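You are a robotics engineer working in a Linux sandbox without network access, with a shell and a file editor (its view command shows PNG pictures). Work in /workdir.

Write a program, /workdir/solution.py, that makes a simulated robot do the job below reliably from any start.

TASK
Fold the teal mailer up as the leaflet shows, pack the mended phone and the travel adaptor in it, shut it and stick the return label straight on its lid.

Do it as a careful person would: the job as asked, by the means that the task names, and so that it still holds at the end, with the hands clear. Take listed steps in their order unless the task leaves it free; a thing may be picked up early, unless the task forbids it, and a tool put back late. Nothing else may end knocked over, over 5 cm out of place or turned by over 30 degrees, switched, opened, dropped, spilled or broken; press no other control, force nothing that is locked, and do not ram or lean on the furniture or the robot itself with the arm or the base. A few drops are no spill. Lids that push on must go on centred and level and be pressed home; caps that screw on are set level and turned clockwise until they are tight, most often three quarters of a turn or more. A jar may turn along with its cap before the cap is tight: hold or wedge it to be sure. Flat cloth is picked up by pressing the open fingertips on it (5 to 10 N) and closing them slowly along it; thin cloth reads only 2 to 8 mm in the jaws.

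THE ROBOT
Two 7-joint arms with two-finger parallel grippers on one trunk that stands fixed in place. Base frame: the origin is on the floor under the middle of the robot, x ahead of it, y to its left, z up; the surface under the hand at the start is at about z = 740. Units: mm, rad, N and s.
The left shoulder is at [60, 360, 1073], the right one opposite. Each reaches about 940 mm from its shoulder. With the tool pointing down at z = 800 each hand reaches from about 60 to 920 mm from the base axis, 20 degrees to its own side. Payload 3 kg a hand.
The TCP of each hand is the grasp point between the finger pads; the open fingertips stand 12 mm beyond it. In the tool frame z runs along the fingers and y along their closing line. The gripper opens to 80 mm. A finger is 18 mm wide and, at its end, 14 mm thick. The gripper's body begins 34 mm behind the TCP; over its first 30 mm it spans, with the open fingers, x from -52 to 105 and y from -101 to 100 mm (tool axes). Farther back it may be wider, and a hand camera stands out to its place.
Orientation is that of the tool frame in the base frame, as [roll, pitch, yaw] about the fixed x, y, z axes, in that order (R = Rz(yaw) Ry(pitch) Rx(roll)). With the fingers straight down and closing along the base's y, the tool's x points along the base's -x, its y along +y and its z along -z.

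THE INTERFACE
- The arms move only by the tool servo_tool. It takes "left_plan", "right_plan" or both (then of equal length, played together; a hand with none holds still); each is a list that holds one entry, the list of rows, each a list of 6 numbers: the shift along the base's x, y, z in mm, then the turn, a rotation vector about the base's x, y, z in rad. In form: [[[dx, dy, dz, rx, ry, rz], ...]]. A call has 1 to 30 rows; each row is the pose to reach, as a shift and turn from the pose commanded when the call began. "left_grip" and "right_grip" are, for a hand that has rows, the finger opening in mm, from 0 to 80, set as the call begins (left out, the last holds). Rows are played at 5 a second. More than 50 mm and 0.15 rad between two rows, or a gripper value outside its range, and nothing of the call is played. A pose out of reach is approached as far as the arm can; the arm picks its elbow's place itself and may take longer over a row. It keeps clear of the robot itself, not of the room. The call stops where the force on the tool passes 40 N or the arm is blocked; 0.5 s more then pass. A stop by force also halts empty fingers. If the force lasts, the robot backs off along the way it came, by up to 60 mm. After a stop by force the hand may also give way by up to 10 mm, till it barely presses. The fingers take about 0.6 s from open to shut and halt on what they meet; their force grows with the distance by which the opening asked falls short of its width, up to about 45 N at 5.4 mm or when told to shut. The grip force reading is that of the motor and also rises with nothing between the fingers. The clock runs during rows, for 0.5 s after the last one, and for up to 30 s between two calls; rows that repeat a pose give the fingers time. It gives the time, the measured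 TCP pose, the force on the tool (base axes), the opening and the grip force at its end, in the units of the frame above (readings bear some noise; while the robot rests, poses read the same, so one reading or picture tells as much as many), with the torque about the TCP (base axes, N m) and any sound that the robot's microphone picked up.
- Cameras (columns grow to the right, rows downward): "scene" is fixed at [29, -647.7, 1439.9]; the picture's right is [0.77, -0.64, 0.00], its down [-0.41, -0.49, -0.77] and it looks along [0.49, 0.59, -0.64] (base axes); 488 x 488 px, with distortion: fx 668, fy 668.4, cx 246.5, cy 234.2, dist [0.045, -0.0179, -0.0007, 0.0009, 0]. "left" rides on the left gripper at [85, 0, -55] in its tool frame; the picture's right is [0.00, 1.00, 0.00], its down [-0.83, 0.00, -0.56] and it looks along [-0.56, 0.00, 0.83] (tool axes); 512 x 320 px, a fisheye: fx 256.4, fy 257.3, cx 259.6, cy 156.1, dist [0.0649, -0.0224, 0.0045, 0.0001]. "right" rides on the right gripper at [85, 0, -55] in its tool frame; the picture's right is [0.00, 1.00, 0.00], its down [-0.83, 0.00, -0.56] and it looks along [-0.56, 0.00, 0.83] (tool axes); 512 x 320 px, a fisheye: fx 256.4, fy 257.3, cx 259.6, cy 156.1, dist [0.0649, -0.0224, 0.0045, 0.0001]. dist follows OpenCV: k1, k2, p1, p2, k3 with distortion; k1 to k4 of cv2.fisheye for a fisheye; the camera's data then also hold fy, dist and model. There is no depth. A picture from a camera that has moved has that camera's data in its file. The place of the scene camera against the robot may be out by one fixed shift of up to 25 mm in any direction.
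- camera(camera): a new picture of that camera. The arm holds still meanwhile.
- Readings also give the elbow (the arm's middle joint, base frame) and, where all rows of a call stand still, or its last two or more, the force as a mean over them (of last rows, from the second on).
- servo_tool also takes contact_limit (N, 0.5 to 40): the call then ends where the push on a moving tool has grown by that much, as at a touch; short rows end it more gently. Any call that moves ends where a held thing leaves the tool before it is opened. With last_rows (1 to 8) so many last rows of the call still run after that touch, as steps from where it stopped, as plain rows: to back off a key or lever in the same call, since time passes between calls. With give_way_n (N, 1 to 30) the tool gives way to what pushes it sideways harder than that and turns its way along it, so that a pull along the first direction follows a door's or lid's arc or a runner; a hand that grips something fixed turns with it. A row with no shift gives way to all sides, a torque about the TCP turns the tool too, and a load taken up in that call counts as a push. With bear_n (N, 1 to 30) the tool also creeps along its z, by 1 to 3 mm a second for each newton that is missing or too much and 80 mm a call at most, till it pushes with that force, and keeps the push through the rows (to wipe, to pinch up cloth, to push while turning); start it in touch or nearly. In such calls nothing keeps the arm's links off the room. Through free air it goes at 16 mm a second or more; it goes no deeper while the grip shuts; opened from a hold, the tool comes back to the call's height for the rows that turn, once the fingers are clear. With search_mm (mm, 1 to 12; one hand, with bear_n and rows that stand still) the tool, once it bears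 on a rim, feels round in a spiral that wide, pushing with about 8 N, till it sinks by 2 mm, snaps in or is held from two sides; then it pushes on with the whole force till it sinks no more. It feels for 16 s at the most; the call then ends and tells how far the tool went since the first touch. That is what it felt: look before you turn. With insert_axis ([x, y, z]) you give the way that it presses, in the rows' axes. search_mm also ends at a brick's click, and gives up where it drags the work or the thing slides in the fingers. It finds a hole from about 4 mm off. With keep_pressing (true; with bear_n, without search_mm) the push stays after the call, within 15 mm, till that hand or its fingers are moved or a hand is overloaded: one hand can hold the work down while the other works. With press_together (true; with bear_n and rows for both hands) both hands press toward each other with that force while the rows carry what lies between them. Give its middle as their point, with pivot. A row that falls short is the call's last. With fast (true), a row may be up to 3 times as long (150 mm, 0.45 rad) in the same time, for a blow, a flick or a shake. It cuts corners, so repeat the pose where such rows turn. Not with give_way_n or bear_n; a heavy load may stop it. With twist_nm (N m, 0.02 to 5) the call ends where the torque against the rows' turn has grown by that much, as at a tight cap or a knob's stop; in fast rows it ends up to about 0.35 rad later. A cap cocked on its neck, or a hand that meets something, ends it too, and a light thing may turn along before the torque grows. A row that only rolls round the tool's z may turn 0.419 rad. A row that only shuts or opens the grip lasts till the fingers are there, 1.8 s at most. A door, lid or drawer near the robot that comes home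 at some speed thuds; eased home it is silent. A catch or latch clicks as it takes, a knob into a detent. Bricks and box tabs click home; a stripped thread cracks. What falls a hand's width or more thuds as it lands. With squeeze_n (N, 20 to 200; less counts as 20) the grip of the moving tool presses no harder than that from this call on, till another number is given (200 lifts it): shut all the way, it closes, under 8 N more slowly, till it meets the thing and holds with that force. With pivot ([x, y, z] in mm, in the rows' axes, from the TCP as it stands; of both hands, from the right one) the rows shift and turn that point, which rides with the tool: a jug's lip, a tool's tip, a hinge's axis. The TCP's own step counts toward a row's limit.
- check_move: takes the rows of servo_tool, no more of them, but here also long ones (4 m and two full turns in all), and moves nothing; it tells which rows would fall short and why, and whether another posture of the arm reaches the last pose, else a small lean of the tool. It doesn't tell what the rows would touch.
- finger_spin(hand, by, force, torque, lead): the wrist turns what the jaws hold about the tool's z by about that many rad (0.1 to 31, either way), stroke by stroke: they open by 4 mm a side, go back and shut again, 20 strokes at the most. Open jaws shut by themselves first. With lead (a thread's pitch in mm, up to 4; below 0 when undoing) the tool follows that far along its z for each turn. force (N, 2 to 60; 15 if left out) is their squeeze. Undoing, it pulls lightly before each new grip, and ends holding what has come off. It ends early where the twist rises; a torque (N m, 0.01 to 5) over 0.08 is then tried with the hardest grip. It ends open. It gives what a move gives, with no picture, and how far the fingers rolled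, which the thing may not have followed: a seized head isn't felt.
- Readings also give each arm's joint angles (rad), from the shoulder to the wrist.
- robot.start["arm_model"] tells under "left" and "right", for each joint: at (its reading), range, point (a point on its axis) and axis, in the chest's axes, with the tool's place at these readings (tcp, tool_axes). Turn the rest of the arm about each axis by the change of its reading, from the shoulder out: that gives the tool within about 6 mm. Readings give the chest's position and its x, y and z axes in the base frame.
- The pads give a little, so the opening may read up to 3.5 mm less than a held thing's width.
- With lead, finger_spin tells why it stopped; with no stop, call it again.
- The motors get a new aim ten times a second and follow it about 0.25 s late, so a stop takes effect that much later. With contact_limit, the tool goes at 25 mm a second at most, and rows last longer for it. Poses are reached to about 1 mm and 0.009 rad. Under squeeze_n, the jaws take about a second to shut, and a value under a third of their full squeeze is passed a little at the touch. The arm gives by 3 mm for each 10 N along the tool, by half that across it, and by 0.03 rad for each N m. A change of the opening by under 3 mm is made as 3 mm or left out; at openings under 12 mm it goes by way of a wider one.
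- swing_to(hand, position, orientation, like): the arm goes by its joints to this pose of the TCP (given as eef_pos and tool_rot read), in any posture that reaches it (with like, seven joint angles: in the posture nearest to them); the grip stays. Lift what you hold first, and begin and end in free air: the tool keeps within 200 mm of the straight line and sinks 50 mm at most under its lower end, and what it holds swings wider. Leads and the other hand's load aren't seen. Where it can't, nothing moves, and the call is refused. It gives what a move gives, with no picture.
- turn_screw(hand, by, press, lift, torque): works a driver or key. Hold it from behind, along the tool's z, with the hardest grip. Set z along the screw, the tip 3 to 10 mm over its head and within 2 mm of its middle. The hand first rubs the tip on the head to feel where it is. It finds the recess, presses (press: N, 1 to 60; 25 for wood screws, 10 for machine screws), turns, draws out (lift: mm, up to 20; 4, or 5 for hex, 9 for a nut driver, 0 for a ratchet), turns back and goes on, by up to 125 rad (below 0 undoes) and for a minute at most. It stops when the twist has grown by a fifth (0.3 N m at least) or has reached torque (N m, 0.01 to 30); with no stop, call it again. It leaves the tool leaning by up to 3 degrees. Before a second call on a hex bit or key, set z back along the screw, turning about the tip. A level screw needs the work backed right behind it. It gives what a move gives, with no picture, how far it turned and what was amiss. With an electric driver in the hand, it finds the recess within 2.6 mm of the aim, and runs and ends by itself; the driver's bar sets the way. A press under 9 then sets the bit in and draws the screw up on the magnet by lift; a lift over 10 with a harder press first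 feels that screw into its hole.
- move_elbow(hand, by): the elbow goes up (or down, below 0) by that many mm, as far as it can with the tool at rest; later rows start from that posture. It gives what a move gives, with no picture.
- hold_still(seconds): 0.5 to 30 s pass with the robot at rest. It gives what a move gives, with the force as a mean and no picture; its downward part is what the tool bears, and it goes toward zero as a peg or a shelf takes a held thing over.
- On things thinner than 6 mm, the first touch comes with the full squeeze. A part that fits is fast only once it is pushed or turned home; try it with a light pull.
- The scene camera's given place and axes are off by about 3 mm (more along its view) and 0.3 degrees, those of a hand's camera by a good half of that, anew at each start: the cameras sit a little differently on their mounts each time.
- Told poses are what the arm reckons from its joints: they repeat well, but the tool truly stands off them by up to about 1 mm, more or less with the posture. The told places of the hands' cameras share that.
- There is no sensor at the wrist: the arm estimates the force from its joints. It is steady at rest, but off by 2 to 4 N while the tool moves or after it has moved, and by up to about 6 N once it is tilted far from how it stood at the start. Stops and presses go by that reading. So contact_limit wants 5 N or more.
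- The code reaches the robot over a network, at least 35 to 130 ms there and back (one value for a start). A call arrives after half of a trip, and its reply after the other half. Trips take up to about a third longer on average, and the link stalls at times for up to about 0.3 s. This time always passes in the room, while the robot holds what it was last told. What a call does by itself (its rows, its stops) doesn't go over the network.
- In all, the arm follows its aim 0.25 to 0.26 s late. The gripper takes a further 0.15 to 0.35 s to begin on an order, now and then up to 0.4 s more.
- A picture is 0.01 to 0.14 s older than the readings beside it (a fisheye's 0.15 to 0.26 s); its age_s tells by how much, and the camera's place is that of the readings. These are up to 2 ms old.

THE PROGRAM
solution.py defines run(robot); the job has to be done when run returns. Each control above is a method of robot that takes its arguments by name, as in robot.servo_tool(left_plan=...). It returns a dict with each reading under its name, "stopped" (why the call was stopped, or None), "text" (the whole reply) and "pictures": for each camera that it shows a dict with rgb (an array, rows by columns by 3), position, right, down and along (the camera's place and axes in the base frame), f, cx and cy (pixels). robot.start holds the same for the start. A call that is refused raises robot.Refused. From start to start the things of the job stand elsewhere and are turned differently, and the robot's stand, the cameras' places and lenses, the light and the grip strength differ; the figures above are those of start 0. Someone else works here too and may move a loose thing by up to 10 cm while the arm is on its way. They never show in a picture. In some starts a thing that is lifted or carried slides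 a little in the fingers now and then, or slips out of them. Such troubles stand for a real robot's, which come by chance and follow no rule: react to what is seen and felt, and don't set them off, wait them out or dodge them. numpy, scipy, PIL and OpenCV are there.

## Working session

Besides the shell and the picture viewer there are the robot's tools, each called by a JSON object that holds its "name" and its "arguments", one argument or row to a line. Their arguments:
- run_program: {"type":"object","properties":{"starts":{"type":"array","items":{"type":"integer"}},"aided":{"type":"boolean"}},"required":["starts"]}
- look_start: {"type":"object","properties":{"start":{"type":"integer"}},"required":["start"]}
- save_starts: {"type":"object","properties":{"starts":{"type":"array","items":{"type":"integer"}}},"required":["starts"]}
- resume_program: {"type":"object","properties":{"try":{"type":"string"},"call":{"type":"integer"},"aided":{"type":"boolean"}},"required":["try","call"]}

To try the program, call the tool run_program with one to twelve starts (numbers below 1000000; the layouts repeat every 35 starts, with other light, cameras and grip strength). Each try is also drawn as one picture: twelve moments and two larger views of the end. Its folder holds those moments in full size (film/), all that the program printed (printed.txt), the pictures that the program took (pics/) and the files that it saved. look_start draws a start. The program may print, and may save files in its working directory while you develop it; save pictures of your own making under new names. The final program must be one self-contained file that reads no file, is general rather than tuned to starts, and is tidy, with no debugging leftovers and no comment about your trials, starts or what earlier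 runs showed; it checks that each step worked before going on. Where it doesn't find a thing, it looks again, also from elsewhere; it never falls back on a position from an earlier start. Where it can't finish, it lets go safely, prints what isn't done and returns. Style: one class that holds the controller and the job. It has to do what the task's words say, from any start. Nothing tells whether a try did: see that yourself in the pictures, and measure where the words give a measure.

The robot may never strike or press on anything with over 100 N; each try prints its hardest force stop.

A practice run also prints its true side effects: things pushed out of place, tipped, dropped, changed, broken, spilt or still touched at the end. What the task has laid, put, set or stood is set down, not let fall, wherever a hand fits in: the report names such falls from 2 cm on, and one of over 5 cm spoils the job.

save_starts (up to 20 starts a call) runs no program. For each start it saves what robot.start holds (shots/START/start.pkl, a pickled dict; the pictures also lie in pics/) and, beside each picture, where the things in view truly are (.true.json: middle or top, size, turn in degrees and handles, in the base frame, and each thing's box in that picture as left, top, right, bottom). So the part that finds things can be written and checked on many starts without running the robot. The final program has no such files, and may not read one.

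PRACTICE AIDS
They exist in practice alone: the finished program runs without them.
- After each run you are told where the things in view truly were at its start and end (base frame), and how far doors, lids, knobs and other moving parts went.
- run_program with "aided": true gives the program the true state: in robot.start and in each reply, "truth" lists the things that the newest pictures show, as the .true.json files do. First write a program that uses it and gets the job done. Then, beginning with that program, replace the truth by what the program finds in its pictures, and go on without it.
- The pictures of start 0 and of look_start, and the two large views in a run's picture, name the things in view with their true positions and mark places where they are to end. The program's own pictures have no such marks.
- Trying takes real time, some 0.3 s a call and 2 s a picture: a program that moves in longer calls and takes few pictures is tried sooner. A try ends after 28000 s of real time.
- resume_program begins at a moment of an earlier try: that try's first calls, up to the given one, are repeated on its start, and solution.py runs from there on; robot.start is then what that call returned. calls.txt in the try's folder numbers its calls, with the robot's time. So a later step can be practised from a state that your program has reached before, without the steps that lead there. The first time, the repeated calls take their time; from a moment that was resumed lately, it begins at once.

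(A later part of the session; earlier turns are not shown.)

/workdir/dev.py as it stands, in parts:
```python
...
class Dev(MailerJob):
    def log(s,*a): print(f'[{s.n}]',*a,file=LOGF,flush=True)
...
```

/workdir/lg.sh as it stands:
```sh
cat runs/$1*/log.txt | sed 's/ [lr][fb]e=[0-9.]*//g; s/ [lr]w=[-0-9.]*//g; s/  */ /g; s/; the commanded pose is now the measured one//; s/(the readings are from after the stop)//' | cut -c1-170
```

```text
truly, at the end (base frame, mm): teal mailer middle [529.0, 76.0, 741.0], turned -92.0 degrees; return label middle [528.0, 58.0, 804.0], turned -90.0 degrees; teal mailer left wall top middle [532.0, 162.0, 805.0], turned to 89.3 degrees (shut 90.0, open 0.0); teal mailer left outer wall middle [532.0, 165.0, 773.0], turned to 89.6 degrees (shut 90.0, open 0.0); teal mailer left lid wing middle [533.0, 153.0, 779.0], turned to 90.4 degrees (shut 90.0, open 0.0); teal mailer left inner wall middle [532.0, 158.0, 774.0], turned to 90.1 degrees (shut 90.0, open 0.0); teal mailer left front ear middle [503.0, 162.0, 772.0], turned to 89.4 degrees (shut 90.0, open 0.0); label feeder middle [732.0, -266.0, 777.0], turned -118.0 degrees; teal mailer right wall top middle [527.0, -9.0, 805.0], turned to 90.1 degrees (shut 90.0, open 0.0); teal mailer lid middle [530.0, 76.0, 802.0], turned to 91.5 degrees (shut 90.0, open 0.0); teal mailer right outer wall middle [527.0, -12.0, 773.0], turned to 89.6 degrees (shut 90.0, open 0.0); teal mailer right inner wall middle [527.0, -5.0, 774.0], turned to 89.3 degrees (shut 90.0, open 0.0); teal mailer right lid wing middle [529.0, -1.0, 779.0], turned to 89.8 degrees (shut 90.0, open 0.0); teal mailer back wall middle [580.0, 75.0, 773.0], turned to 91.2 degrees (shut 90.0, open 0.0); teal mailer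 front wall middle [478.0, 78.0, 773.0], turned to 89.2 degrees (shut 90.0, open 0.0); teal mailer tuck flap middle [481.0, 78.0, 772.0], turned to 88.1 degrees (shut 90.0, open 0.0)
truly, parts that move: teal mailer right front ear turns from 90 (shut) to 0 (open) degrees: -0 at the start, -0.3 to 137.4 on the way, 89.4 at the end; teal mailer front wall turns from 90 (shut) to 0 (open) degrees: 0 at the start, -0.4 to 123.5 on the way, 89.2 at the end; teal mailer right outer wall turns from 90 (shut) to 0 (open) degrees: -0 at the start, -1.8 to 90.4 on the way, 89.6 at the end; teal mailer right wall top turns from 90 (shut) to 0 (open) degrees: -0 at the start, -0 to 90.5 on the way, 90.1 at the end; teal mailer right inner wall turns from 90 (shut) to 0 (open) degrees: -0 at the start, -0 to 112.2 on the way, 89.3 at the end; teal mailer left lid wing turns from 90 (shut) to 0 (open) degrees: 0 at the start, -14.4 to 172 on the way, 90.4 at the end; teal mailer left back ear turns from 90 (shut) to 0 (open) degrees: 0 at the start, -0.1 to 144.2 on the way, 89.5 at the end; teal mailer right back ear turns from 90 (shut) to 0 (open) degrees: 0 at the start, -0.7 to 141.7 on the way, 89.5 at the end
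The mailer is folded, packed, shut and labelled.

start 3511: the program ran to its end; ended at 1154 s after 729 calls; force stops 1, the hardest at 52 N; side effects: none; picture: runs/150_start3511/film.png
truly, at the start (base frame, mm): teal mailer middle [615.0, 148.0, 741.0], turned -124.0 degrees; mended phone middle [818.0, 464.0, 748.0], turned -37.0 degrees; teal mailer inside top [618.0, 146.0, 743.0], turned -124.0 degrees; travel adaptor middle [566.0, 396.0, 751.0], turned 128.0 degrees; return label middle [524.0, -244.0, 815.0], turned -108.0 degrees; teal mailer right inner wall middle [510.0, -9.0, 741.0], turned to -0.0 degrees (shut 90.0, open 0.0); teal mailer right wall top middle [529.0, 19.0, 741.0], turned to -0.0 degrees (shut 90.0, open 0.0); teal mailer right outer wall middle [548.0, 48.0, 741.0], turned to -0.0 degrees (shut 90.0, open 0.0); teal mailer right back ear middle [623.0, 14.0, 741.0], turned to 0.0 degrees (shut 90.0, open 0.0); teal mailer right front ear middle [487.0, 104.0, 741.0], turned to -0.0 degrees (shut 90.0, open 0.0); teal mailer left front ear middle [606.0, 283.0, 741.0], turned to -0.0 degrees (shut 90.0, open 0.0); teal mailer front wall middle [546.0, 194.0, 741.0], turned to 0.0 degrees (shut 90.0, open 0.0); label feeder middle [573.0, -260.0, 777.0], turned -108.0 degrees; teal mailer right lid wing middle [696.0, -26.0, 741.0], turned to 0.0 degrees (shut 90.0, open 0.0); teal mailer left outer wall middle [681.0, 248.0, 741.0], turned to -0.0 degrees (shut 90.0, open 0.0); teal mailer left wall top middle [700.0, 277.0, 741.0], turned to -0.0 degrees (shut 90.0, open 0.0)
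truly, at the end (base frame, mm): teal mailer middle [527.0, 76.0, 741.0], turned -92.0 degrees; return label middle [525.0, 58.0, 804.0], turned -90.0 degrees; label feeder middle [573.0, -260.0, 777.0], turned -108.0 degrees; teal mailer left wall top middle [530.0, 161.0, 804.0], turned to 92.3 degrees (shut 90.0, open 0.0); teal mailer left outer wall middle [530.0, 164.0, 773.0], turned to 89.6 degrees (shut 90.0, open 0.0); teal mailer left lid wing middle [531.0, 152.0, 779.0], turned to 90.3 degrees (shut 90.0, open 0.0); teal mailer left inner wall middle [530.0, 157.0, 774.0], turned to 87.0 degrees (shut 90.0, open 0.0); teal mailer left front ear middle [501.0, 161.0, 772.0], turned to 89.4 degrees (shut 90.0, open 0.0); laptop disk middle [618.0, -475.0, 797.0], turned 0.0 degrees; teal mailer right wall top middle [525.0, -10.0, 804.0], turned to 90.8 degrees (shut 90.0, open 0.0); teal mailer lid middle [528.0, 76.0, 802.0], turned to 91.5 degrees (shut 90.0, open 0.0); teal mailer right outer wall middle [525.0, -13.0, 773.0], turned to 89.6 degrees (shut 90.0, open 0.0); drive stand middle [618.0, -475.0, 754.0], turned 0.0 degrees; teal mailer right inner wall middle [525.0, -6.0, 774.0], turned to 88.6 degrees (shut 90.0, open 0.0); teal mailer right lid wing middle [527.0, -1.0, 779.0], turned to 90.4 degrees (shut 90.0, open 0.0); teal mailer back wall middle [578.0, 74.0, 773.0], turned to 91.2 degrees (shut 90.0, open 0.0)
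truly, parts that move: teal mailer right inner wall turns from 90 (shut) to 0 (open) degrees: -0 at the start, -0 to 115.9 on the way, 88.6 at the end; teal mailer right wall top turns from 90 (shut) to 0 (open) degrees: -0 at the start, -0 to 92.4 on the way, 90.8 at the end; teal mailer right outer wall turns from 90 (shut) to 0 (open) degrees: -0 at the start, -1.8 to 90.4 on the way, 89.6 at the end; teal mailer right back ear turns from 90 (shut) to 0 (open) degrees: 0 at the start, -0.4 to 143.2 on the way, 89.5 at the end; teal mailer right front ear turns from 90 (shut) to 0 (open) degrees: -0 at the start, -0.2 to 137.6 on the way, 89.4 at the end; teal mailer left front ear turns from 90 (shut) to 0 (open) degrees: -0 at the start, -1.5 to 148 on the way, 89.4 at the end; teal mailer front wall turns from 90 (shut) to 0 (open) degrees: 0 at the start, 0 to 123.7 on the way, 89.2 at the end; teal mailer right lid wing turns from 90 (shut) to 0 (open) degrees: 0 at the start, -14.7 to 172 on the way, 90.4 at the end
The mailer is folded, packed, shut and labelled.

start 3513: the program ran to its end; ended at 1199 s after 781 calls; force stops 5, the hardest at 59 N; side effects: none; picture: runs/150_start3513/film.png
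truly, at the start (base frame, mm): teal mailer middle [490.0, 217.0, 741.0], turned -48.0 degrees; mended phone middle [644.0, 503.0, 748.0], turned 94.0 degrees; teal mailer inside top [493.0, 220.0, 743.0], turned -48.0 degrees; travel adaptor middle [464.0, 521.0, 751.0], turned -69.0 degrees; return label middle [440.0, -259.0, 815.0], turned -101.0 degrees; teal mailer right front ear middle [501.0, 83.0, 741.0], turned to -0.0 degrees (shut 90.0, open 0.0); teal mailer right outer wall middle [570.0, 128.0, 741.0], turned to -0.0 degrees (shut 90.0, open 0.0); teal mailer right wall top middle [593.0, 102.0, 741.0], turned to -0.0 degrees (shut 90.0, open 0.0); teal mailer front wall middle [428.0, 162.0, 741.0], turned to 0.0 degrees (shut 90.0, open 0.0); teal mailer right inner wall middle [616.0, 77.0, 741.0], turned to -0.0 degrees (shut 90.0, open 0.0); teal mailer right back ear middle [622.0, 192.0, 741.0], turned to 0.0 degrees (shut 90.0, open 0.0); teal mailer left lid wing middle [545.0, 401.0, 741.0], turned to 0.0 degrees (shut 90.0, open 0.0); teal mailer left back ear middle [478.0, 352.0, 741.0], turned to 0.0 degrees (shut 90.0, open 0.0); teal mailer left inner wall middle [363.0, 357.0, 741.0], turned to -0.0 degrees (shut 90.0, open 0.0); teal mailer left wall top middle [386.0, 332.0, 741.0], turned to -0.0 degrees (shut 90.0, open 0.0); teal mailer left front ear middle [357.0, 242.0, 741.0], turned to -0.0 degrees (shut 90.0, open 0.0)
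truly, at the end (base frame, mm): teal mailer middle [534.0, 66.0, 741.0], turned -92.0 degrees; return label middle [533.0, 49.0, 804.0], turned -92.0 degrees; label feeder middle [490.0, -269.0, 777.0], turned -101.0 degrees; teal mailer left wall top middle [537.0, 152.0, 805.0], turned to 88.8 degrees (shut 90.0, open 0.0); teal mailer left outer wall middle [537.0, 155.0, 773.0], turned to 89.6 degrees (shut 90.0, open 0.0); teal mailer left lid wing middle [538.0, 143.0, 779.0], turned to 91.2 degrees (shut 90.0, open 0.0); teal mailer left inner wall middle [537.0, 148.0, 774.0], turned to 90.5 degrees (shut 90.0, open 0.0); teal mailer left front ear middle [508.0, 153.0, 772.0], turned to 89.4 degrees (shut 90.0, open 0.0); laptop disk middle [518.0, -475.0, 797.0], turned 0.0 degrees; teal mailer right wall top middle [531.0, -19.0, 805.0], turned to 89.4 degrees (shut 90.0, open 0.0); drive stand middle [518.0, -475.0, 754.0], turned 0.0 degrees; teal mailer lid middle [534.0, 66.0, 802.0], turned to 91.5 degrees (shut 90.0, open 0.0); teal mailer right outer wall middle [531.0, -22.0, 773.0], turned to 89.6 degrees (shut 90.0, open 0.0); teal mailer right inner wall middle [531.0, -15.0, 774.0], turned to 89.9 degrees (shut 90.0, open 0.0); teal mailer right lid wing middle [532.0, -11.0, 779.0], turned to 89.9 degrees (shut 90.0, open 0.0); teal mailer front wall middle [482.0, 68.0, 773.0], turned to 89.2 degrees (shut 90.0, open 0.0)
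truly, parts that move: teal mailer right front ear turns from 90 (shut) to 0 (open) degrees: -0 at the start, -0.5 to 133.7 on the way, 89.4 at the end; teal mailer right outer wall turns from 90 (shut) to 0 (open) degrees: -0 at the start, -1.9 to 90.4 on the way, 89.6 at the end; teal mailer right wall top turns from 90 (shut) to 0 (open) degrees: -0 at the start, -0 to 89.9 on the way, 89.4 at the end; teal mailer front wall turns from 90 (shut) to 0 (open) degrees: 0 at the start, -0.9 to 124 on the way, 89.2 at the end; teal mailer right inner wall turns from 90 (shut) to 0 (open) degrees: -0 at the start, -0 to 111.9 on the way, 89.9 at the end; teal mailer right back ear turns from 90 (shut) to 0 (open) degrees: 0 at the start, -0.9 to 144.3 on the way, 89.5 at the end; teal mailer left lid wing turns from 90 (shut) to 0 (open) degrees: 0 at the start, -14.1 to 172 on the way, 91.2 at the end; teal mailer left back ear turns from 90 (shut) to 0 (open) degrees: 0 at the start, -0.1 to 145.8 on the way, 89.5 at the end
The mailer is folded, packed, shut and labelled.

start 3515: the program ran to its end; ended at 1159 s after 725 calls; force stops 1, the hardest at 50 N; side effects: none; picture: runs/150_start3515/film.png
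truly, at the start (base frame, mm): teal mailer middle [582.0, 77.0, 741.0], turned -92.0 degrees; mended phone middle [656.0, 470.0, 748.0], turned -128.0 degrees; teal mailer inside top [586.0, 77.0, 743.0], turned -92.0 degrees; travel adaptor middle [673.0, 359.0, 751.0], turned -14.0 degrees; return label middle [552.0, -273.0, 815.0], turned -57.0 degrees; teal mailer left inner wall middle [589.0, 266.0, 741.0], turned to -0.0 degrees (shut 90.0, open 0.0); teal mailer left wall top middle [587.0, 232.0, 741.0], turned to -0.0 degrees (shut 90.0, open 0.0); teal mailer left front ear middle [504.0, 187.0, 741.0], turned to -0.0 degrees (shut 90.0, open 0.0); teal mailer left outer wall middle [586.0, 197.0, 741.0], turned to -0.0 degrees (shut 90.0, open 0.0); teal mailer left back ear middle [667.0, 182.0, 741.0], turned to 0.0 degrees (shut 90.0, open 0.0); teal mailer front wall middle [500.0, 80.0, 741.0], turned to 0.0 degrees (shut 90.0, open 0.0); label feeder middle [595.0, -245.0, 777.0], turned -57.0 degrees; teal mailer right back ear middle [660.0, -33.0, 741.0], turned to 0.0 degrees (shut 90.0, open 0.0); teal mailer right inner wall middle [576.0, -112.0, 741.0], turned to -0.0 degrees (shut 90.0, open 0.0); teal mailer right wall top middle [577.0, -78.0, 741.0], turned to -0.0 degrees (shut 90.0, open 0.0); teal mailer right outer wall middle [579.0, -43.0, 741.0], turned to -0.0 degrees (shut 90.0, open 0.0)
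truly, at the end (base frame, mm): teal mailer middle [535.0, 88.0, 741.0], turned -92.0 degrees; return label middle [535.0, 68.0, 804.0], turned -92.0 degrees; label feeder middle [594.0, -245.0, 777.0], turned -57.0 degrees; teal mailer left wall top middle [538.0, 173.0, 805.0], turned to 88.2 degrees (shut 90.0, open 0.0); teal mailer left outer wall middle [538.0, 176.0, 773.0], turned to 89.6 degrees (shut 90.0, open 0.0); teal mailer left lid wing middle [539.0, 164.0, 779.0], turned to 91.5 degrees (shut 90.0, open 0.0); teal mailer left inner wall middle [538.0, 169.0, 774.0], turned to 91.2 degrees (shut 90.0, open 0.0); teal mailer left front ear middle [509.0, 174.0, 772.0], turned to 89.4 degrees (shut 90.0, open 0.0); teal mailer lid middle [536.0, 88.0, 802.0], turned to 91.5 degrees (shut 90.0, open 0.0); teal mailer right wall top middle [533.0, 2.0, 805.0], turned to 88.2 degrees (shut 90.0, open 0.0); laptop disk middle [568.0, -525.0, 797.0], turned 0.0 degrees; teal mailer right outer wall middle [533.0, -1.0, 773.0], turned to 89.6 degrees (shut 90.0, open 0.0); teal mailer front wall middle [484.0, 89.0, 773.0], turned to 89.2 degrees (shut 90.0, open 0.0); teal mailer right inner wall middle [533.0, 6.0, 774.0], turned to 91.2 degrees (shut 90.0, open 0.0); teal mailer tuck flap middle [487.0, 89.0, 772.0], turned to 88.1 degrees (shut 90.0, open 0.0); teal mailer right lid wing middle [535.0, 11.0, 779.0], turned to 89.7 degrees (shut 90.0, open 0.0)
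truly, parts that move: teal mailer left inner wall turns from 90 (shut) to 0 (open) degrees: -0 at the start, -0 to 110 on the way, 91.2 at the end; teal mailer left wall top turns from 90 (shut) to 0 (open) degrees: -0 at the start, -0 to 99.4 on the way, 88.2 at the end; teal mailer left front ear turns from 90 (shut) to 0 (open) degrees: -0 at the start, -0 to 146.7 on the way, 89.4 at the end; teal mailer left outer wall turns from 90 (shut) to 0 (open) degrees: -0 at the start, -0 to 90.4 on the way, 89.6 at the end; teal mailer left back ear turns from 90 (shut) to 0 (open) degrees: 0 at the start, -0.1 to 145.6 on the way, 89.5 at the end; teal mailer front wall turns from 90 (shut) to 0 (open) degrees: 0 at the start, -1.4 to 122.1 on the way, 89.2 at the end; teal mailer right back ear turns from 90 (shut) to 0 (open) degrees: 0 at the start, -0.9 to 144.3 on the way, 89.5 at the end; teal mailer right inner wall turns from 90 (shut) to 0 (open) degrees: -0 at the start, -0.1 to 116 on the way, 91.2 at the end
The mailer is folded, packed, shut and labelled.

start 3516: the program ran to its end; ended at 1264 s after 777 calls; force stops 0; side effects: none; picture: runs/150_start3516/film.png
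truly, at the start (base frame, mm): teal mailer middle [552.0, 136.0, 741.0], turned -78.0 degrees; mended phone middle [670.0, 473.0, 748.0], turned 72.0 degrees; teal mailer inside top [556.0, 137.0, 743.0], turned -78.0 degrees; travel adaptor middle [674.0, 359.0, 751.0], turned -48.0 degrees; return label middle [719.0, -178.0, 815.0], turned -65.0 degrees; teal mailer left inner wall middle [513.0, 321.0, 741.0], turned to -0.0 degrees (shut 90.0, open 0.0); teal mailer right front ear middle [494.0, 14.0, 741.0], turned to -0.0 degrees (shut 90.0, open 0.0); teal mailer left wall top middle [520.0, 288.0, 741.0], turned to -0.0 degrees (shut 90.0, open 0.0); teal mailer right wall top middle [584.0, -16.0, 741.0], turned to -0.0 degrees (shut 90.0, open 0.0); teal mailer right inner wall middle [590.0, -49.0, 741.0], turned to -0.0 degrees (shut 90.0, open 0.0); teal mailer right outer wall middle [576.0, 19.0, 741.0], turned to -0.0 degrees (shut 90.0, open 0.0); teal mailer left outer wall middle [527.0, 253.0, 741.0], turned to -0.0 degrees (shut 90.0, open 0.0); teal mailer left back ear middle [610.0, 258.0, 741.0], turned to 0.0 degrees (shut 90.0, open 0.0); teal mailer front wall middle [471.0, 119.0, 741.0], turned to 0.0 degrees (shut 90.0, open 0.0); teal mailer left front ear middle [450.0, 225.0, 741.0], turned to -0.0 degrees (shut 90.0, open 0.0); teal mailer left lid wing middle [692.0, 268.0, 741.0], turned to 0.0 degrees (shut 90.0, open 0.0)
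truly, at the end (base frame, mm): teal mailer middle [536.0, 166.0, 741.0], turned -93.0 degrees; return label middle [536.0, 147.0, 804.0], turned -93.0 degrees; teal mailer left wall top middle [540.0, 251.0, 805.0], turned to 89.7 degrees (shut 90.0, open 0.0); teal mailer left outer wall middle [541.0, 255.0, 773.0], turned to 89.6 degrees (shut 90.0, open 0.0); teal mailer left lid wing middle [541.0, 242.0, 779.0], turned to 91.9 degrees (shut 90.0, open 0.0); teal mailer left inner wall middle [540.0, 248.0, 774.0], turned to 89.6 degrees (shut 90.0, open 0.0); teal mailer lid middle [536.0, 166.0, 802.0], turned to 91.5 degrees (shut 90.0, open 0.0); teal mailer front wall middle [484.0, 169.0, 773.0], turned to 89.2 degrees (shut 90.0, open 0.0); teal mailer tuck flap middle [487.0, 169.0, 772.0], turned to 88.1 degrees (shut 90.0, open 0.0); teal mailer back wall middle [587.0, 164.0, 773.0], turned to 91.2 degrees (shut 90.0, open 0.0); label feeder middle [764.0, -157.0, 777.0], turned -65.0 degrees; laptop disk middle [568.0, -475.0, 797.0], turned 0.0 degrees; teal mailer right wall top middle [531.0, 81.0, 805.0], turned to 90.3 degrees (shut 90.0, open 0.0); drive stand middle [568.0, -475.0, 754.0], turned 0.0 degrees; teal mailer right lid wing middle [533.0, 90.0, 779.0], turned to 90.3 degrees (shut 90.0, open 0.0); teal mailer right outer wall middle [531.0, 78.0, 773.0], turned to 89.6 degrees (shut 90.0, open 0.0)
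truly, parts that move: teal mailer left inner wall turns from 90 (shut) to 0 (open) degrees: -0 at the start, -0 to 110.1 on the way, 89.6 at the end; teal mailer right front ear turns from 90 (shut) to 0 (open) degrees: -0 at the start, -0.3 to 136.7 on the way, 89.4 at the end; teal mailer left wall top turns from 90 (shut) to 0 (open) degrees: -0 at the start, -0 to 99.4 on the way, 89.7 at the end; teal mailer right wall top turns from 90 (shut) to 0 (open) degrees: -0 at the start, -0 to 99.6 on the way, 90.3 at the end; teal mailer right inner wall turns from 90 (shut) to 0 (open) degrees: -0 at the start, -0 to 108 on the way, 89 at the end; teal mailer right outer wall turns from 90 (shut) to 0 (open) degrees: -0 at the start, -0.6 to 90.4 on the way, 89.6 at the end; teal mailer left outer wall turns from 90 (shut) to 0 (open) degrees: -0 at the start, -0 to 90.4 on the way, 89.6 at the end; teal mailer left back ear turns from 90 (shut) to 0 (open) degrees: 0 at the start, 0 to 146.5 on the way, 89.5 at the end
The mailer is folded, packed, shut and labelled.

start 3517: the program ran to its end; ended at 1239 s after 806 calls; force stops 2, the hardest at 61 N; side effects: none; picture: runs/150_start3517/film.png
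truly, at the start (base frame, mm): teal mailer middle [639.0, 68.0, 741.0], turned -34.0 degrees; mended phone middle [595.0, 367.0, 748.0], turned 40.0 degrees; teal mailer inside top [641.0, 71.0, 743.0], turned -34.0 degrees; travel adaptor middle [694.0, 434.0, 751.0], turned -179.0 degrees; return label middle [475.0, -165.0, 815.0], turned -80.0 degrees; label feeder middle [525.0, -155.0, 777.0], turned -80.0 degrees; teal mailer left inner wall middle [482.0, 173.0, 741.0], turned to -0.0 degrees (shut 90.0, open 0.0); teal mailer left wall top middle [510.0, 154.0, 741.0], turned to -0.0 degrees (shut 90.0, open 0.0); teal mailer left back ear middle [595.0, 196.0, 741.0], turned to 0.0 degrees (shut 90.0, open 0.0); teal mailer right front ear middle [683.0, -59.0, 741.0], turned to -0.0 degrees (shut 90.0, open 0.0); teal mailer left outer wall middle [539.0, 135.0, 741.0], turned to -0.0 degrees (shut 90.0, open 0.0); teal mailer left lid wing middle [647.0, 260.0, 741.0], turned to 0.0 degrees (shut 90.0, open 0.0); teal mailer front wall middle [593.0, -1.0, 741.0], turned to 0.0 degrees (shut 90.0, open 0.0); teal mailer right outer wall middle [739.0, 1.0, 741.0], turned to -0.0 degrees (shut 90.0, open 0.0); teal mailer right wall top middle [768.0, -18.0, 741.0], turned to -0.0 degrees (shut 90.0, open 0.0); teal mailer left front ear middle [504.0, 60.0, 741.0], turned to -0.0 degrees (shut 90.0, open 0.0)
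truly, at the end (base frame, mm): teal mailer middle [530.0, 166.0, 741.0], turned -91.0 degrees; return label middle [525.0, 145.0, 804.0], turned -92.0 degrees; label feeder middle [525.0, -156.0, 777.0], turned -80.0 degrees; teal mailer left wall top middle [531.0, 251.0, 805.0], turned to 90.4 degrees (shut 90.0, open 0.0); teal mailer left outer wall middle [532.0, 254.0, 773.0], turned to 89.6 degrees (shut 90.0, open 0.0); teal mailer left lid wing middle [533.0, 242.0, 779.0], turned to 90.7 degrees (shut 90.0, open 0.0); teal mailer left inner wall middle [531.0, 247.0, 774.0], turned to 89.0 degrees (shut 90.0, open 0.0); teal mailer lid middle [530.0, 166.0, 802.0], turned to 91.5 degrees (shut 90.0, open 0.0); teal mailer back wall middle [581.0, 165.0, 773.0], turned to 91.2 degrees (shut 90.0, open 0.0); teal mailer front wall middle [478.0, 167.0, 773.0], turned to 89.2 degrees (shut 90.0, open 0.0); teal mailer tuck flap middle [481.0, 167.0, 772.0], turned to 88.1 degrees (shut 90.0, open 0.0); laptop disk middle [568.0, -475.0, 797.0], turned 0.0 degrees; teal mailer right wall top middle [528.0, 80.0, 805.0], turned to 88.4 degrees (shut 90.0, open 0.0); drive stand middle [568.0, -475.0, 754.0], turned 0.0 degrees; teal mailer right lid wing middle [530.0, 89.0, 779.0], turned to 89.9 degrees (shut 90.0, open 0.0); teal mailer right outer wall middle [528.0, 77.0, 773.0], turned to 89.6 degrees (shut 90.0, open 0.0)
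truly, parts that move: teal mailer left inner wall turns from 90 (shut) to 0 (open) degrees: -0 at the start, -0.1 to 109.6 on the way, 89 at the end; teal mailer left wall top turns from 90 (shut) to 0 (open) degrees: -0 at the start, -0 to 99.5 on the way, 90.4 at the end; teal mailer left back ear turns from 90 (shut) to 0 (open) degrees: 0 at the start, 0 to 145.4 on the way, 89.5 at the end; teal mailer right front ear turns from 90 (shut) to 0 (open) degrees: -0 at the start, -0 to 139.6 on the way, 89.4 at the end; teal mailer left outer wall turns from 90 (shut) to 0 (open) degrees: -0 at the start, -0 to 90.4 on the way, 89.6 at the end; teal mailer left lid wing turns from 90 (shut) to 0 (open) degrees: 0 at the start, -14.2 to 172 on the way, 90.7 at the end; teal mailer front wall turns from 90 (shut) to 0 (open) degrees: 0 at the start, -0.9 to 123.4 on the way, 89.2 at the end; teal mailer right outer wall turns from 90 (shut) to 0 (open) degrees: -0 at the start, -2.2 to 90.4 on the way, 89.6 at the end
The mailer is folded, packed, shut and labelled.

start 3520: the program ran to its end; ended at 1231 s after 788 calls; force stops 5, the hardest at 60 N; side effects: none; picture: runs/150_start3520/film.png
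truly, at the start (base frame, mm): teal mailer middle [614.0, -105.0, 741.0], turned 64.0 degrees; mended phone middle [601.0, 264.0, 748.0], turned -87.0 degrees; teal mailer inside top [611.0, -103.0, 743.0], turned 64.0 degrees; travel adaptor middle [529.0, 462.0, 751.0], turned 14.0 degrees; return label middle [699.0, -368.0, 815.0], turned -69.0 degrees; teal mailer left inner wall middle [531.0, -274.0, 741.0], turned to -0.0 degrees (shut 90.0, open 0.0); teal mailer left wall top middle [546.0, -244.0, 741.0], turned to -0.0 degrees (shut 90.0, open 0.0); teal mailer left outer wall middle [561.0, -212.0, 741.0], turned to -0.0 degrees (shut 90.0, open 0.0); teal mailer left front ear middle [640.0, -237.0, 741.0], turned to -0.0 degrees (shut 90.0, open 0.0); teal mailer left back ear middle [494.0, -165.0, 741.0], turned to 0.0 degrees (shut 90.0, open 0.0); label feeder middle [747.0, -350.0, 777.0], turned -69.0 degrees; teal mailer left lid wing middle [423.0, -122.0, 741.0], turned to 0.0 degrees (shut 90.0, open 0.0); teal mailer front wall middle [689.0, -141.0, 741.0], turned to 0.0 degrees (shut 90.0, open 0.0); teal mailer back wall middle [540.0, -68.0, 741.0], turned to -0.0 degrees (shut 90.0, open 0.0); teal mailer lid middle [467.0, -32.0, 741.0], turned to -0.0 degrees (shut 90.0, open 0.0); teal mailer right lid wing middle [511.0, 58.0, 741.0], turned to 0.0 degrees (shut 90.0, open 0.0)
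truly, at the end (base frame, mm): teal mailer middle [529.0, 67.0, 741.0], turned -91.0 degrees; return label middle [529.0, 49.0, 804.0], turned -91.0 degrees; teal mailer left wall top middle [531.0, 153.0, 805.0], turned to 88.4 degrees (shut 90.0, open 0.0); teal mailer left outer wall middle [531.0, 156.0, 773.0], turned to 89.6 degrees (shut 90.0, open 0.0); teal mailer left lid wing middle [532.0, 143.0, 779.0], turned to 92.6 degrees (shut 90.0, open 0.0); teal mailer left inner wall middle [531.0, 149.0, 774.0], turned to 90.9 degrees (shut 90.0, open 0.0); teal mailer left front ear middle [502.0, 153.0, 772.0], turned to 89.4 degrees (shut 90.0, open 0.0); label feeder middle [746.0, -350.0, 777.0], turned -69.0 degrees; teal mailer right wall top middle [527.0, -18.0, 805.0], turned to 90.0 degrees (shut 90.0, open 0.0); teal mailer right outer wall middle [527.0, -21.0, 773.0], turned to 89.6 degrees (shut 90.0, open 0.0); teal mailer lid middle [529.0, 67.0, 802.0], turned to 91.5 degrees (shut 90.0, open 0.0); teal mailer right inner wall middle [527.0, -14.0, 774.0], turned to 89.4 degrees (shut 90.0, open 0.0); teal mailer right lid wing middle [529.0, -9.0, 779.0], turned to 90.5 degrees (shut 90.0, open 0.0); teal mailer back wall middle [580.0, 66.0, 773.0], turned to 91.2 degrees (shut 90.0, open 0.0); teal mailer front wall middle [477.0, 69.0, 773.0], turned to 89.2 degrees (shut 90.0, open 0.0); teal mailer tuck flap middle [480.0, 69.0, 772.0], turned to 88.1 degrees (shut 90.0, open 0.0)
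truly, parts that move: teal mailer left inner wall turns from 90 (shut) to 0 (open) degrees: -0 at the start, -0 to 110.7 on the way, 90.9 at the end; teal mailer left wall top turns from 90 (shut) to 0 (open) degrees: -0 at the start, -0 to 99.5 on the way, 88.4 at the end; teal mailer left outer wall turns from 90 (shut) to 0 (open) degrees: -0 at the start, -0 to 90.4 on the way, 89.6 at the end; teal mailer left front ear turns from 90 (shut) to 0 (open) degrees: -0 at the start, -0 to 146.2 on the way, 89.4 at the end; teal mailer left back ear turns from 90 (shut) to 0 (open) degrees: 0 at the start, 0 to 145 on the way, 89.5 at the end; teal mailer left lid wing turns from 90 (shut) to 0 (open) degrees: 0 at the start, -14.1 to 172 on the way, 92.6 at the end; teal mailer front wall turns from 90 (shut) to 0 (open) degrees: 0 at the start, 0 to 123.6 on the way, 89.2 at the end; teal mailer back wall turns from 90 (shut) to 0 (open) degrees: -0 at the start, -1 to 137.5 on the way, 91.2 at the end
The mailer is folded, packed, shut and labelled.

start 3522: the program ran to its end; ended at 829 s after 525 calls; force stops 7, the hardest at 63 N; side effects: none; picture: runs/150_start3522/film.png
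truly, at the start (base frame, mm): teal mailer middle [492.0, -27.0, 741.0], turned -78.0 degrees; mended phone middle [698.0, 176.0, 748.0], turned -167.0 degrees; teal mailer inside top [496.0, -26.0, 743.0], turned -78.0 degrees; travel adaptor middle [561.0, 293.0, 751.0], turned 45.0 degrees; return label middle [519.0, -379.0, 815.0], turned -78.0 degrees; label feeder middle [569.0, -369.0, 777.0], turned -78.0 degrees; teal mailer right inner wall middle [531.0, -212.0, 741.0], turned to -0.0 degrees (shut 90.0, open 0.0); teal mailer right wall top middle [524.0, -178.0, 741.0], turned to -0.0 degrees (shut 90.0, open 0.0); teal mailer right outer wall middle [517.0, -144.0, 741.0], turned to -0.0 degrees (shut 90.0, open 0.0); teal mailer right front ear middle [435.0, -149.0, 741.0], turned to -0.0 degrees (shut 90.0, open 0.0); teal mailer right back ear middle [594.0, -115.0, 741.0], turned to 0.0 degrees (shut 90.0, open 0.0); teal mailer front wall middle [411.0, -44.0, 741.0], turned to -0.0 degrees (shut 90.0, open 0.0); teal mailer right lid wing middle [674.0, -91.0, 741.0], turned to 0.0 degrees (shut 90.0, open 0.0); teal mailer left inner wall middle [454.0, 158.0, 741.0], turned to -0.0 degrees (shut 90.0, open 0.0); teal mailer back wall middle [574.0, -10.0, 741.0], turned to -0.0 degrees (shut 90.0, open 0.0); teal mailer left wall top middle [461.0, 125.0, 741.0], turned to -0.0 degrees (shut 90.0, open 0.0)
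truly, at the end (base frame, mm): teal mailer middle [560.0, 162.0, 741.0], turned -99.0 degrees; mended phone middle [782.0, 421.0, 748.0], turned -90.0 degrees; teal mailer inside top [564.0, 161.0, 743.0], turned -99.0 degrees; travel adaptor middle [776.0, 325.0, 751.0], turned 87.0 degrees; return label middle [519.0, -379.0, 815.0], turned -78.0 degrees; teal mailer tuck flap middle [660.0, 147.0, 926.0], turned to 0.1 degrees (shut 90.0, open 0.0); teal mailer left lid wing middle [656.0, 248.0, 850.0], turned to -2.3 degrees (shut 90.0, open 0.0); teal mailer lid middle [640.0, 150.0, 851.0], turned to -0.6 degrees (shut 90.0, open 0.0); teal mailer left front ear middle [516.0, 261.0, 778.0], turned to 73.5 degrees (shut 90.0, open 0.0); teal mailer left back ear middle [611.0, 244.0, 776.0], turned to 81.0 degrees (shut 90.0, open 0.0); teal mailer front wall middle [487.0, 174.0, 762.0], turned to 41.6 degrees (shut 90.0, open 0.0); teal mailer right lid wing middle [625.0, 51.0, 850.0], turned to -1.3 degrees (shut 90.0, open 0.0); teal mailer back wall middle [619.0, 153.0, 772.0], turned to 75.5 degrees (shut 90.0, open 0.0); label feeder middle [569.0, -369.0, 777.0], turned -78.0 degrees; teal mailer right inner wall middle [544.0, 54.0, 804.0], turned to 70.5 degrees (shut 90.0, open 0.0); teal mailer left outer wall middle [579.0, 281.0, 742.0], turned to 0.1 degrees (shut 90.0, open 0.0)
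truly, parts that move: teal mailer right inner wall turns from 90 (shut) to 0 (open) degrees: -0 at the start, -0.1 to 123.1 on the way, 70.5 at the end; teal mailer right wall top turns from 90 (shut) to 0 (open) degrees: -0 at the start, -0.1 to 71.8 on the way, 41.3 at the end; teal mailer right outer wall turns from 90 (shut) to 0 (open) degrees: -0 at the start, -1.6 to 90.5 on the way, 41 at the end; teal mailer right front ear turns from 90 (shut) to 0 (open) degrees: -0 at the start, -0.3 to 136.2 on the way, 79.3 at the end; teal mailer right back ear turns from 90 (shut) to 0 (open) degrees: 0 at the start, -0.5 to 146.4 on the way, 85.3 at the end; teal mailer front wall turns from 90 (shut) to 0 (open) degrees: -0 at the start, -0 to 122.2 on the way, 41.6 at the end; teal mailer right lid wing turns from 90 (shut) to 0 (open) degrees: 0 at the start, -13.6 to 0.3 on the way, -1.3 at the end; teal mailer left inner wall turns from 90 (shut) to 0 (open) degrees: -0 at the start, -0 to -0 on the way, 0 at the end
Trouble while trying to lock the right wall: the right tab does not click home
Trouble while trying to lock the right wall: stopped in row 6 (right hand): the force on the tool passed its limit at 48 N (the readings are from after the stop); the commanded pose is now the measured one
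Trouble while trying to lock the right wall: the mailer does not look as it should
Not done: lock the right wall, lock the left wall, open the lid wide, pack the phone, pack the adaptor, fold the left wing, fold the right wing, tuck the flap in, press the lid home, stick the label on

start 3523: the program ran to its end; ended at 1210 s after 801 calls; force stops 2, the hardest at 48 N; side effects: none; picture: runs/150_start3523/film.png
truly, at the start (base frame, mm): teal mailer middle [603.0, 12.0, 741.0], turned -50.0 degrees; mended phone middle [787.0, 362.0, 748.0], turned -97.0 degrees; teal mailer inside top [606.0, 15.0, 743.0], turned -50.0 degrees; travel adaptor middle [543.0, 318.0, 751.0], turned -178.0 degrees; return label middle [753.0, -197.0, 815.0], turned -117.0 degrees; teal mailer right front ear middle [609.0, -123.0, 741.0], turned to -0.0 degrees (shut 90.0, open 0.0); label feeder middle [799.0, -220.0, 777.0], turned -117.0 degrees; teal mailer right inner wall middle [724.0, -133.0, 741.0], turned to -0.0 degrees (shut 90.0, open 0.0); teal mailer right wall top middle [702.0, -107.0, 741.0], turned to -0.0 degrees (shut 90.0, open 0.0); teal mailer right outer wall middle [680.0, -80.0, 741.0], turned to -0.0 degrees (shut 90.0, open 0.0); teal mailer front wall middle [539.0, -41.0, 741.0], turned to 0.0 degrees (shut 90.0, open 0.0); teal mailer right back ear middle [734.0, -18.0, 741.0], turned to 0.0 degrees (shut 90.0, open 0.0); teal mailer back wall middle [666.0, 65.0, 741.0], turned to -0.0 degrees (shut 90.0, open 0.0); teal mailer right lid wing middle [793.0, 41.0, 741.0], turned to 0.0 degrees (shut 90.0, open 0.0); teal mailer left inner wall middle [481.0, 156.0, 741.0], turned to -0.0 degrees (shut 90.0, open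 0.0); teal mailer left lid wing middle [664.0, 194.0, 741.0], turned to 0.0 degrees (shut 90.0, open 0.0)
truly, at the end (base frame, mm): teal mailer middle [529.0, 119.0, 741.0], turned -92.0 degrees; return label middle [529.0, 99.0, 804.0], turned -92.0 degrees; teal mailer left wall top middle [532.0, 204.0, 804.0], turned to 90.8 degrees (shut 90.0, open 0.0); teal mailer left outer wall middle [532.0, 208.0, 773.0], turned to 89.6 degrees (shut 90.0, open 0.0); teal mailer left lid wing middle [533.0, 195.0, 779.0], turned to 92.4 degrees (shut 90.0, open 0.0); teal mailer left inner wall middle [532.0, 201.0, 774.0], turned to 88.5 degrees (shut 90.0, open 0.0); teal mailer lid middle [530.0, 119.0, 802.0], turned to 91.5 degrees (shut 90.0, open 0.0); teal mailer back wall middle [580.0, 118.0, 773.0], turned to 91.2 degrees (shut 90.0, open 0.0); teal mailer front wall middle [478.0, 121.0, 773.0], turned to 89.2 degrees (shut 90.0, open 0.0); teal mailer tuck flap middle [481.0, 121.0, 772.0], turned to 88.1 degrees (shut 90.0, open 0.0); teal mailer right wall top middle [527.0, 34.0, 805.0], turned to 88.9 degrees (shut 90.0, open 0.0); label feeder middle [798.0, -220.0, 777.0], turned -117.0 degrees; teal mailer right outer wall middle [527.0, 31.0, 773.0], turned to 89.6 degrees (shut 90.0, open 0.0); teal mailer right inner wall middle [527.0, 38.0, 774.0], turned to 90.4 degrees (shut 90.0, open 0.0); teal mailer right lid wing middle [529.0, 42.0, 779.0], turned to 90.4 degrees (shut 90.0, open 0.0); laptop disk middle [618.0, -525.0, 797.0], turned 0.0 degrees
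truly, parts that move: teal mailer right front ear turns from 90 (shut) to 0 (open) degrees: -0 at the start, -0.2 to 136.6 on the way, 89.4 at the end; teal mailer right inner wall turns from 90 (shut) to 0 (open) degrees: -0 at the start, -0 to 113.4 on the way, 90.4 at the end; teal mailer right wall top turns from 90 (shut) to 0 (open) degrees: -0 at the start, -0 to 89.4 on the way, 88.9 at the end; teal mailer right outer wall turns from 90 (shut) to 0 (open) degrees: -0 at the start, -1.8 to 90.4 on the way, 89.6 at the end; teal mailer front wall turns from 90 (shut) to 0 (open) degrees: 0 at the start, 0 to 124 on the way, 89.2 at the end; teal mailer right back ear turns from 90 (shut) to 0 (open) degrees: 0 at the start, -0.5 to 143.6 on the way, 89.5 at the end; teal mailer back wall turns from 90 (shut) to 0 (open) degrees: -0 at the start, -2 to 137.2 on the way, 91.2 at the end; teal mailer right lid wing turns from 90 (shut) to 0 (open) degrees: 0 at the start, -14.2 to 172 on the way, 90.4 at the end
Trouble while trying to stick the label on: stopped in row 3 (right hand): the force on the tool passed its limit at 47 N (the readings are from after the stop); the commanded pose is now the measured one
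The mailer is folded, packed, shut and labelled.

start 3525: the program ran to its end; ended at 1185 s after 789 calls; force stops 2, the hardest at 61 N; side effects: none; picture: runs/150_start3525/film.png
truly, at the start (base frame, mm): teal mailer middle [507.0, -31.0, 741.0], turned -74.0 degrees; mended phone middle [646.0, 291.0, 748.0], turned -143.0 degrees; teal mailer inside top [511.0, -30.0, 743.0], turned -74.0 degrees; travel adaptor middle [551.0, 406.0, 751.0], turned -168.0 degrees; return label middle [646.0, -243.0, 815.0], turned -84.0 degrees; teal mailer right wall top middle [550.0, -179.0, 741.0], turned to -0.0 degrees (shut 90.0, open 0.0); teal mailer right outer wall middle [541.0, -146.0, 741.0], turned to -0.0 degrees (shut 90.0, open 0.0); teal mailer right inner wall middle [560.0, -212.0, 741.0], turned to -0.0 degrees (shut 90.0, open 0.0); teal mailer right front ear middle [459.0, -157.0, 741.0], turned to -0.0 degrees (shut 90.0, open 0.0); label feeder middle [696.0, -238.0, 777.0], turned -84.0 degrees; teal mailer right back ear middle [616.0, -111.0, 741.0], turned to 0.0 degrees (shut 90.0, open 0.0); teal mailer left inner wall middle [454.0, 150.0, 741.0], turned to -0.0 degrees (shut 90.0, open 0.0); teal mailer front wall middle [428.0, -54.0, 741.0], turned to 0.0 degrees (shut 90.0, open 0.0); teal mailer back wall middle [587.0, -8.0, 741.0], turned to -0.0 degrees (shut 90.0, open 0.0); teal mailer right lid wing middle [693.0, -81.0, 741.0], turned to 0.0 degrees (shut 90.0, open 0.0); teal mailer left wall top middle [464.0, 118.0, 741.0], turned to -0.0 degrees (shut 90.0, open 0.0)
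truly, at the end (base frame, mm): teal mailer middle [530.0, 75.0, 741.0], turned -92.0 degrees; return label middle [527.0, 56.0, 804.0], turned -92.0 degrees; teal mailer left wall top middle [533.0, 160.0, 805.0], turned to 88.5 degrees (shut 90.0, open 0.0); label feeder middle [696.0, -238.0, 777.0], turned -84.0 degrees; teal mailer left outer wall middle [534.0, 164.0, 773.0], turned to 89.6 degrees (shut 90.0, open 0.0); teal mailer left lid wing middle [535.0, 151.0, 779.0], turned to 91.7 degrees (shut 90.0, open 0.0); teal mailer left inner wall middle [533.0, 156.0, 774.0], turned to 90.8 degrees (shut 90.0, open 0.0); teal mailer left front ear middle [504.0, 161.0, 772.0], turned to 89.4 degrees (shut 90.0, open 0.0); teal mailer right wall top middle [527.0, -10.0, 804.0], turned to 91.2 degrees (shut 90.0, open 0.0); teal mailer lid middle [531.0, 75.0, 802.0], turned to 91.5 degrees (shut 90.0, open 0.0); teal mailer right outer wall middle [527.0, -13.0, 773.0], turned to 89.6 degrees (shut 90.0, open 0.0); teal mailer right inner wall middle [528.0, -6.0, 774.0], turned to 88.1 degrees (shut 90.0, open 0.0); teal mailer right lid wing middle [529.0, -2.0, 779.0], turned to 90.3 degrees (shut 90.0, open 0.0); teal mailer back wall middle [581.0, 73.0, 773.0], turned to 91.2 degrees (shut 90.0, open 0.0); teal mailer front wall middle [479.0, 77.0, 773.0], turned to 89.2 degrees (shut 90.0, open 0.0); teal mailer tuck flap middle [482.0, 77.0, 772.0], turned to 88.1 degrees (shut 90.0, open 0.0)
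truly, parts that move: teal mailer right wall top turns from 90 (shut) to 0 (open) degrees: -0 at the start, -0.2 to 93 on the way, 91.2 at the end; teal mailer right outer wall turns from 90 (shut) to 0 (open) degrees: -0 at the start, -1.9 to 90.4 on the way, 89.6 at the end; teal mailer right inner wall turns from 90 (shut) to 0 (open) degrees: -0 at the start, -0.1 to 112.3 on the way, 88.1 at the end; teal mailer right front ear turns from 90 (shut) to 0 (open) degrees: -0 at the start, -0.4 to 136.4 on the way, 89.4 at the end; teal mailer right back ear turns from 90 (shut) to 0 (open) degrees: 0 at the start, -0.6 to 143.3 on the way, 89.5 at the end; teal mailer left inner wall turns from 90 (shut) to 0 (open) degrees: -0 at the start, -0 to 110.6 on the way, 90.8 at the end; teal mailer front wall turns from 90 (shut) to 0 (open) degrees: 0 at the start, -0.5 to 124.2 on the way, 89.2 at the end; teal mailer back wall turns from 90 (shut) to 0 (open) degrees: -0 at the start, -0 to 137.5 on the way, 91.2 at the end
The mailer is folded, packed, shut and labelled.
```

```bash
cd /workdir; sh lg.sh 150_start3506 | sed -n '/== fold_front/,$p' | head -22; python3 - <<'E'
import glob,re,os
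for d in sorted(glob.glob('runs/150*')):
    t=open(d+'/log.txt').read(); o=[]
    for st in ('roll_right','roll_left'):
        for m in re.finditer(r'== %s.*?(?=\n\[\d+\] ==|\Z)'%st,t,re.S):
            s=m.group(0); o.append(st[5]+':'+''.join('c' if 'heard: click' in l else 'S' if 'passed its limit' in l else 'l' if 'as much as was asked' in l else 'T' if 'TROUBLE' in l else '' for l in s.split('\n')))
    print(d[14:],*o,'oa',t.count('other arm'),'rise',t.count("'rise")+t.count('genexpr'),end=' | ')
E
echo; sh lg.sh 150_start3522 | sed -n '/== clamp_left/,$p' | grep -v "passed its limit at [56]" | head -24;  sh lg.sh 150_start3523 | sed -n '/== take_label/,$p' | head -9
```

```text
[128] == fold_front 165 222
[207] TROUBLE the card clings to the right hand ['fold_front:1257', 'part:1207']
[211] state F=66.7 (-3.5 -0.1 0.3) l[-259.5 -37. 227.8] F1 w0 r[ 50.4 -65.2 33.2] F4 w2
[211] recover
[216] == bring_blank 318 504
[222] blank 0.09 none None
[225] blank 0.10 none None
[228] blank 0.10 none None
[228] TROUBLE the blank is not to be seen ['bring_blank:1111', 'locate_blank:767']
[232] state F=45.1 (40.9 -277.8 90.3) l[-199.3 18.8 359. ] F3 w80 r[240.1 24.5 358.3] F1 w80
[232] recover
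[234] == bring_blank 334 542
[240] blank 0.08 none None
[241] # ['heard: thud']
[243] blank 0.75 (0.8 0.8 0.2) (array([ 521. , -114.5]), 161)
[252] # ['stopped in row 4 (right hand): the force on the tool passed its limit at 40 N ']
[257] blank 0.71 (2.3 0.4 -0.0) (array([528.7, -99.6]), 161)
[266] # ['stopped in row 5 (right hand): the force on the tool passed its limit at 40 N ']
[271] blank 0.70 (1.1 0.4 -0.2) (array([542.8, -74. ]), 161)
[280] # ['stopped in row 3 (right hand): the force on the tool passed its limit at 40 N ']
[285] blank 0.66 (1.0 0.6 0.7) (array([546.8, -67.2]), 161)
[294] # ['stopped in row 10 (right hand): the force on the tool passed its limit at 40 N ']
3506 oa 0 rise 0 | 3507 r:c l:c oa 0 rise 0 | 3508 r:c l:Sc oa 0 rise 0 | 3511 r:c l:c oa 0 rise 0 | 3513 r:Sc l:SSc oa 0 rise 0 | 3515 r:c l:c oa 0 rise 0 | 3516 r:c l:c oa 0 rise 0 | 3517 r:c l:SSc oa 0 rise 0 | 3520 r:SSc l:SSSc oa 2 rise 0 | 3522 r:SSSSSST r:lSS oa 0 rise 0 | 3523 r:c l:c oa 0 rise 0 | 3525 r:c l:Sc oa 0 rise 0 | 
[277] == clamp_left 440 958
[298] measure True 0.96 [] (-1.5 -2.9 0.3) -> (2.9 0.3 0.2)
[318] measure True 0.84 [0.49, 0.49] (-0.1 -0.7 1.2) -> (-1.2 -1.0 -0.1) back=92/92
[318] == roll_right 500 1094
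[340] # ['stopped in row 2 (right hand): the held thing left the tool']
[371] # ['stopped in row 2 (right hand): the held thing left the tool']
[393] # ['stopped in row 6 (right hand): the held thing left the tool']
[397] # ['stopped in row 2 (right hand): the force on the tool passed its limit at 49 N ']
[402] TROUBLE the right tab does not click home ['roll_right:1475', 'seat_tab:1461']
[406] state F=79.5 b=79.7 ro=90.3 rt=60.9 ri=118.7 (-0.8 -10.0 0.9) l[-71.7 -29.2 52.5] F5 w46 r[84.9 -9.9 22.2] F4 w9
[406] recover
[421] measure False 0.88 [0.15, 0.12, 0.16, 0.88] (-2.1 -33.5 5.9) -> (1.6 -0.1 -0.3) front=41/40 back=75/76 lid=-2/-1 flap=0/0 left front ear=83/66 left back ear=82/81 l
[427] measure True 0.97 [0.96, 0.97, 0.97, 0.97, 0.97, 0.97, 0.97, 0.97, 0.97, 0.97, 0.97, 0.97, 0.97, 0.97, 0.97, 0.97, 0.96] (1.6 -0.1 -0.3) -> (1.7 0.2 -0.2) back=76/7
[427] == raise_right 694 1484
[436] == clamp_left 710 1504
[455] measure True 0.97 [] (4.0 -3.0 0.0) -> (1.8 0.4 -0.3) left front ear=83/67 right outer=55/49
[475] measure True 0.88 [0.47, 0.47] (-1.0 -3.6 1.7) -> (-0.3 -1.0 0.6) back=92/93 left front ear=83/67
[475] == roll_right 766 1636
[483] # ["stopped in row 8 (right hand): the force on the tool changed by as much as was asked; the commanded pose now lies on the row's line, as far along as the tool go
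[488] # ['stopped in row 6 (right hand): the force on the tool passed its limit at 48 N ']
[488] TROUBLE stopped in row 6 (right hand): the force on the tool passed its limit at 48 N  ['roll_right:1473', 'roll_side:1419', 'move:297']
[492] state F=68.9 b=77.3 ro=45.7 rt=44.6 ri=74.7 (18.9 -13.4 3.6) l[-77. -32.6 51.4] F3 w47 r[72.4 -7.2 65.1] F4 w40
[492] recover
[507] measure False 0.17 [0.16, 0.06, 0.05, 0.14] (24.2 -20.5 7.6) -> (24.2 -20.5 7.6) front=89/42 back=92/76 lid=-0/-1 flap=-0/0 left front ear=83/74 left back ear=83/81
[683] == take_label 1068 2522
[687] label 1.00 (-0.6 1.5 0.1) [ 752. -198.]
[693] label 0.90 (-0.7 0.9 -0.1) [ 754.6 -197.1]
[697] # ['stopped in row 3 (right hand): the force on the tool passed its limit at 47 N ']
[697] TROUBLE stopped in row 3 (right hand): the force on the tool passed its limit at 47 N  ['take_label:1751', 'move:297', 'go:280']
[701] state F=89.2 b=91.2 l=91.5 K=88.1 lo=89.6 lt=90.8 ro=89.6 rt=89.0 ri=90.4 (-1.5 0.5 0.4)old l[-240.5 3.5 228.5] F1 w80 r[272. 231.3 84.1] F8 w0
[701] recover
[713] measure True 0.96 [] (-1.5 0.5 0.4)old -> (1.0 -0.0 0.2)old front=90/89 back=90/91 lid=89/92 flap=88/88 left wing=90/92 left outer=89/90 left top=90/91 right outer=
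[713] == take_label 1098 2555
```

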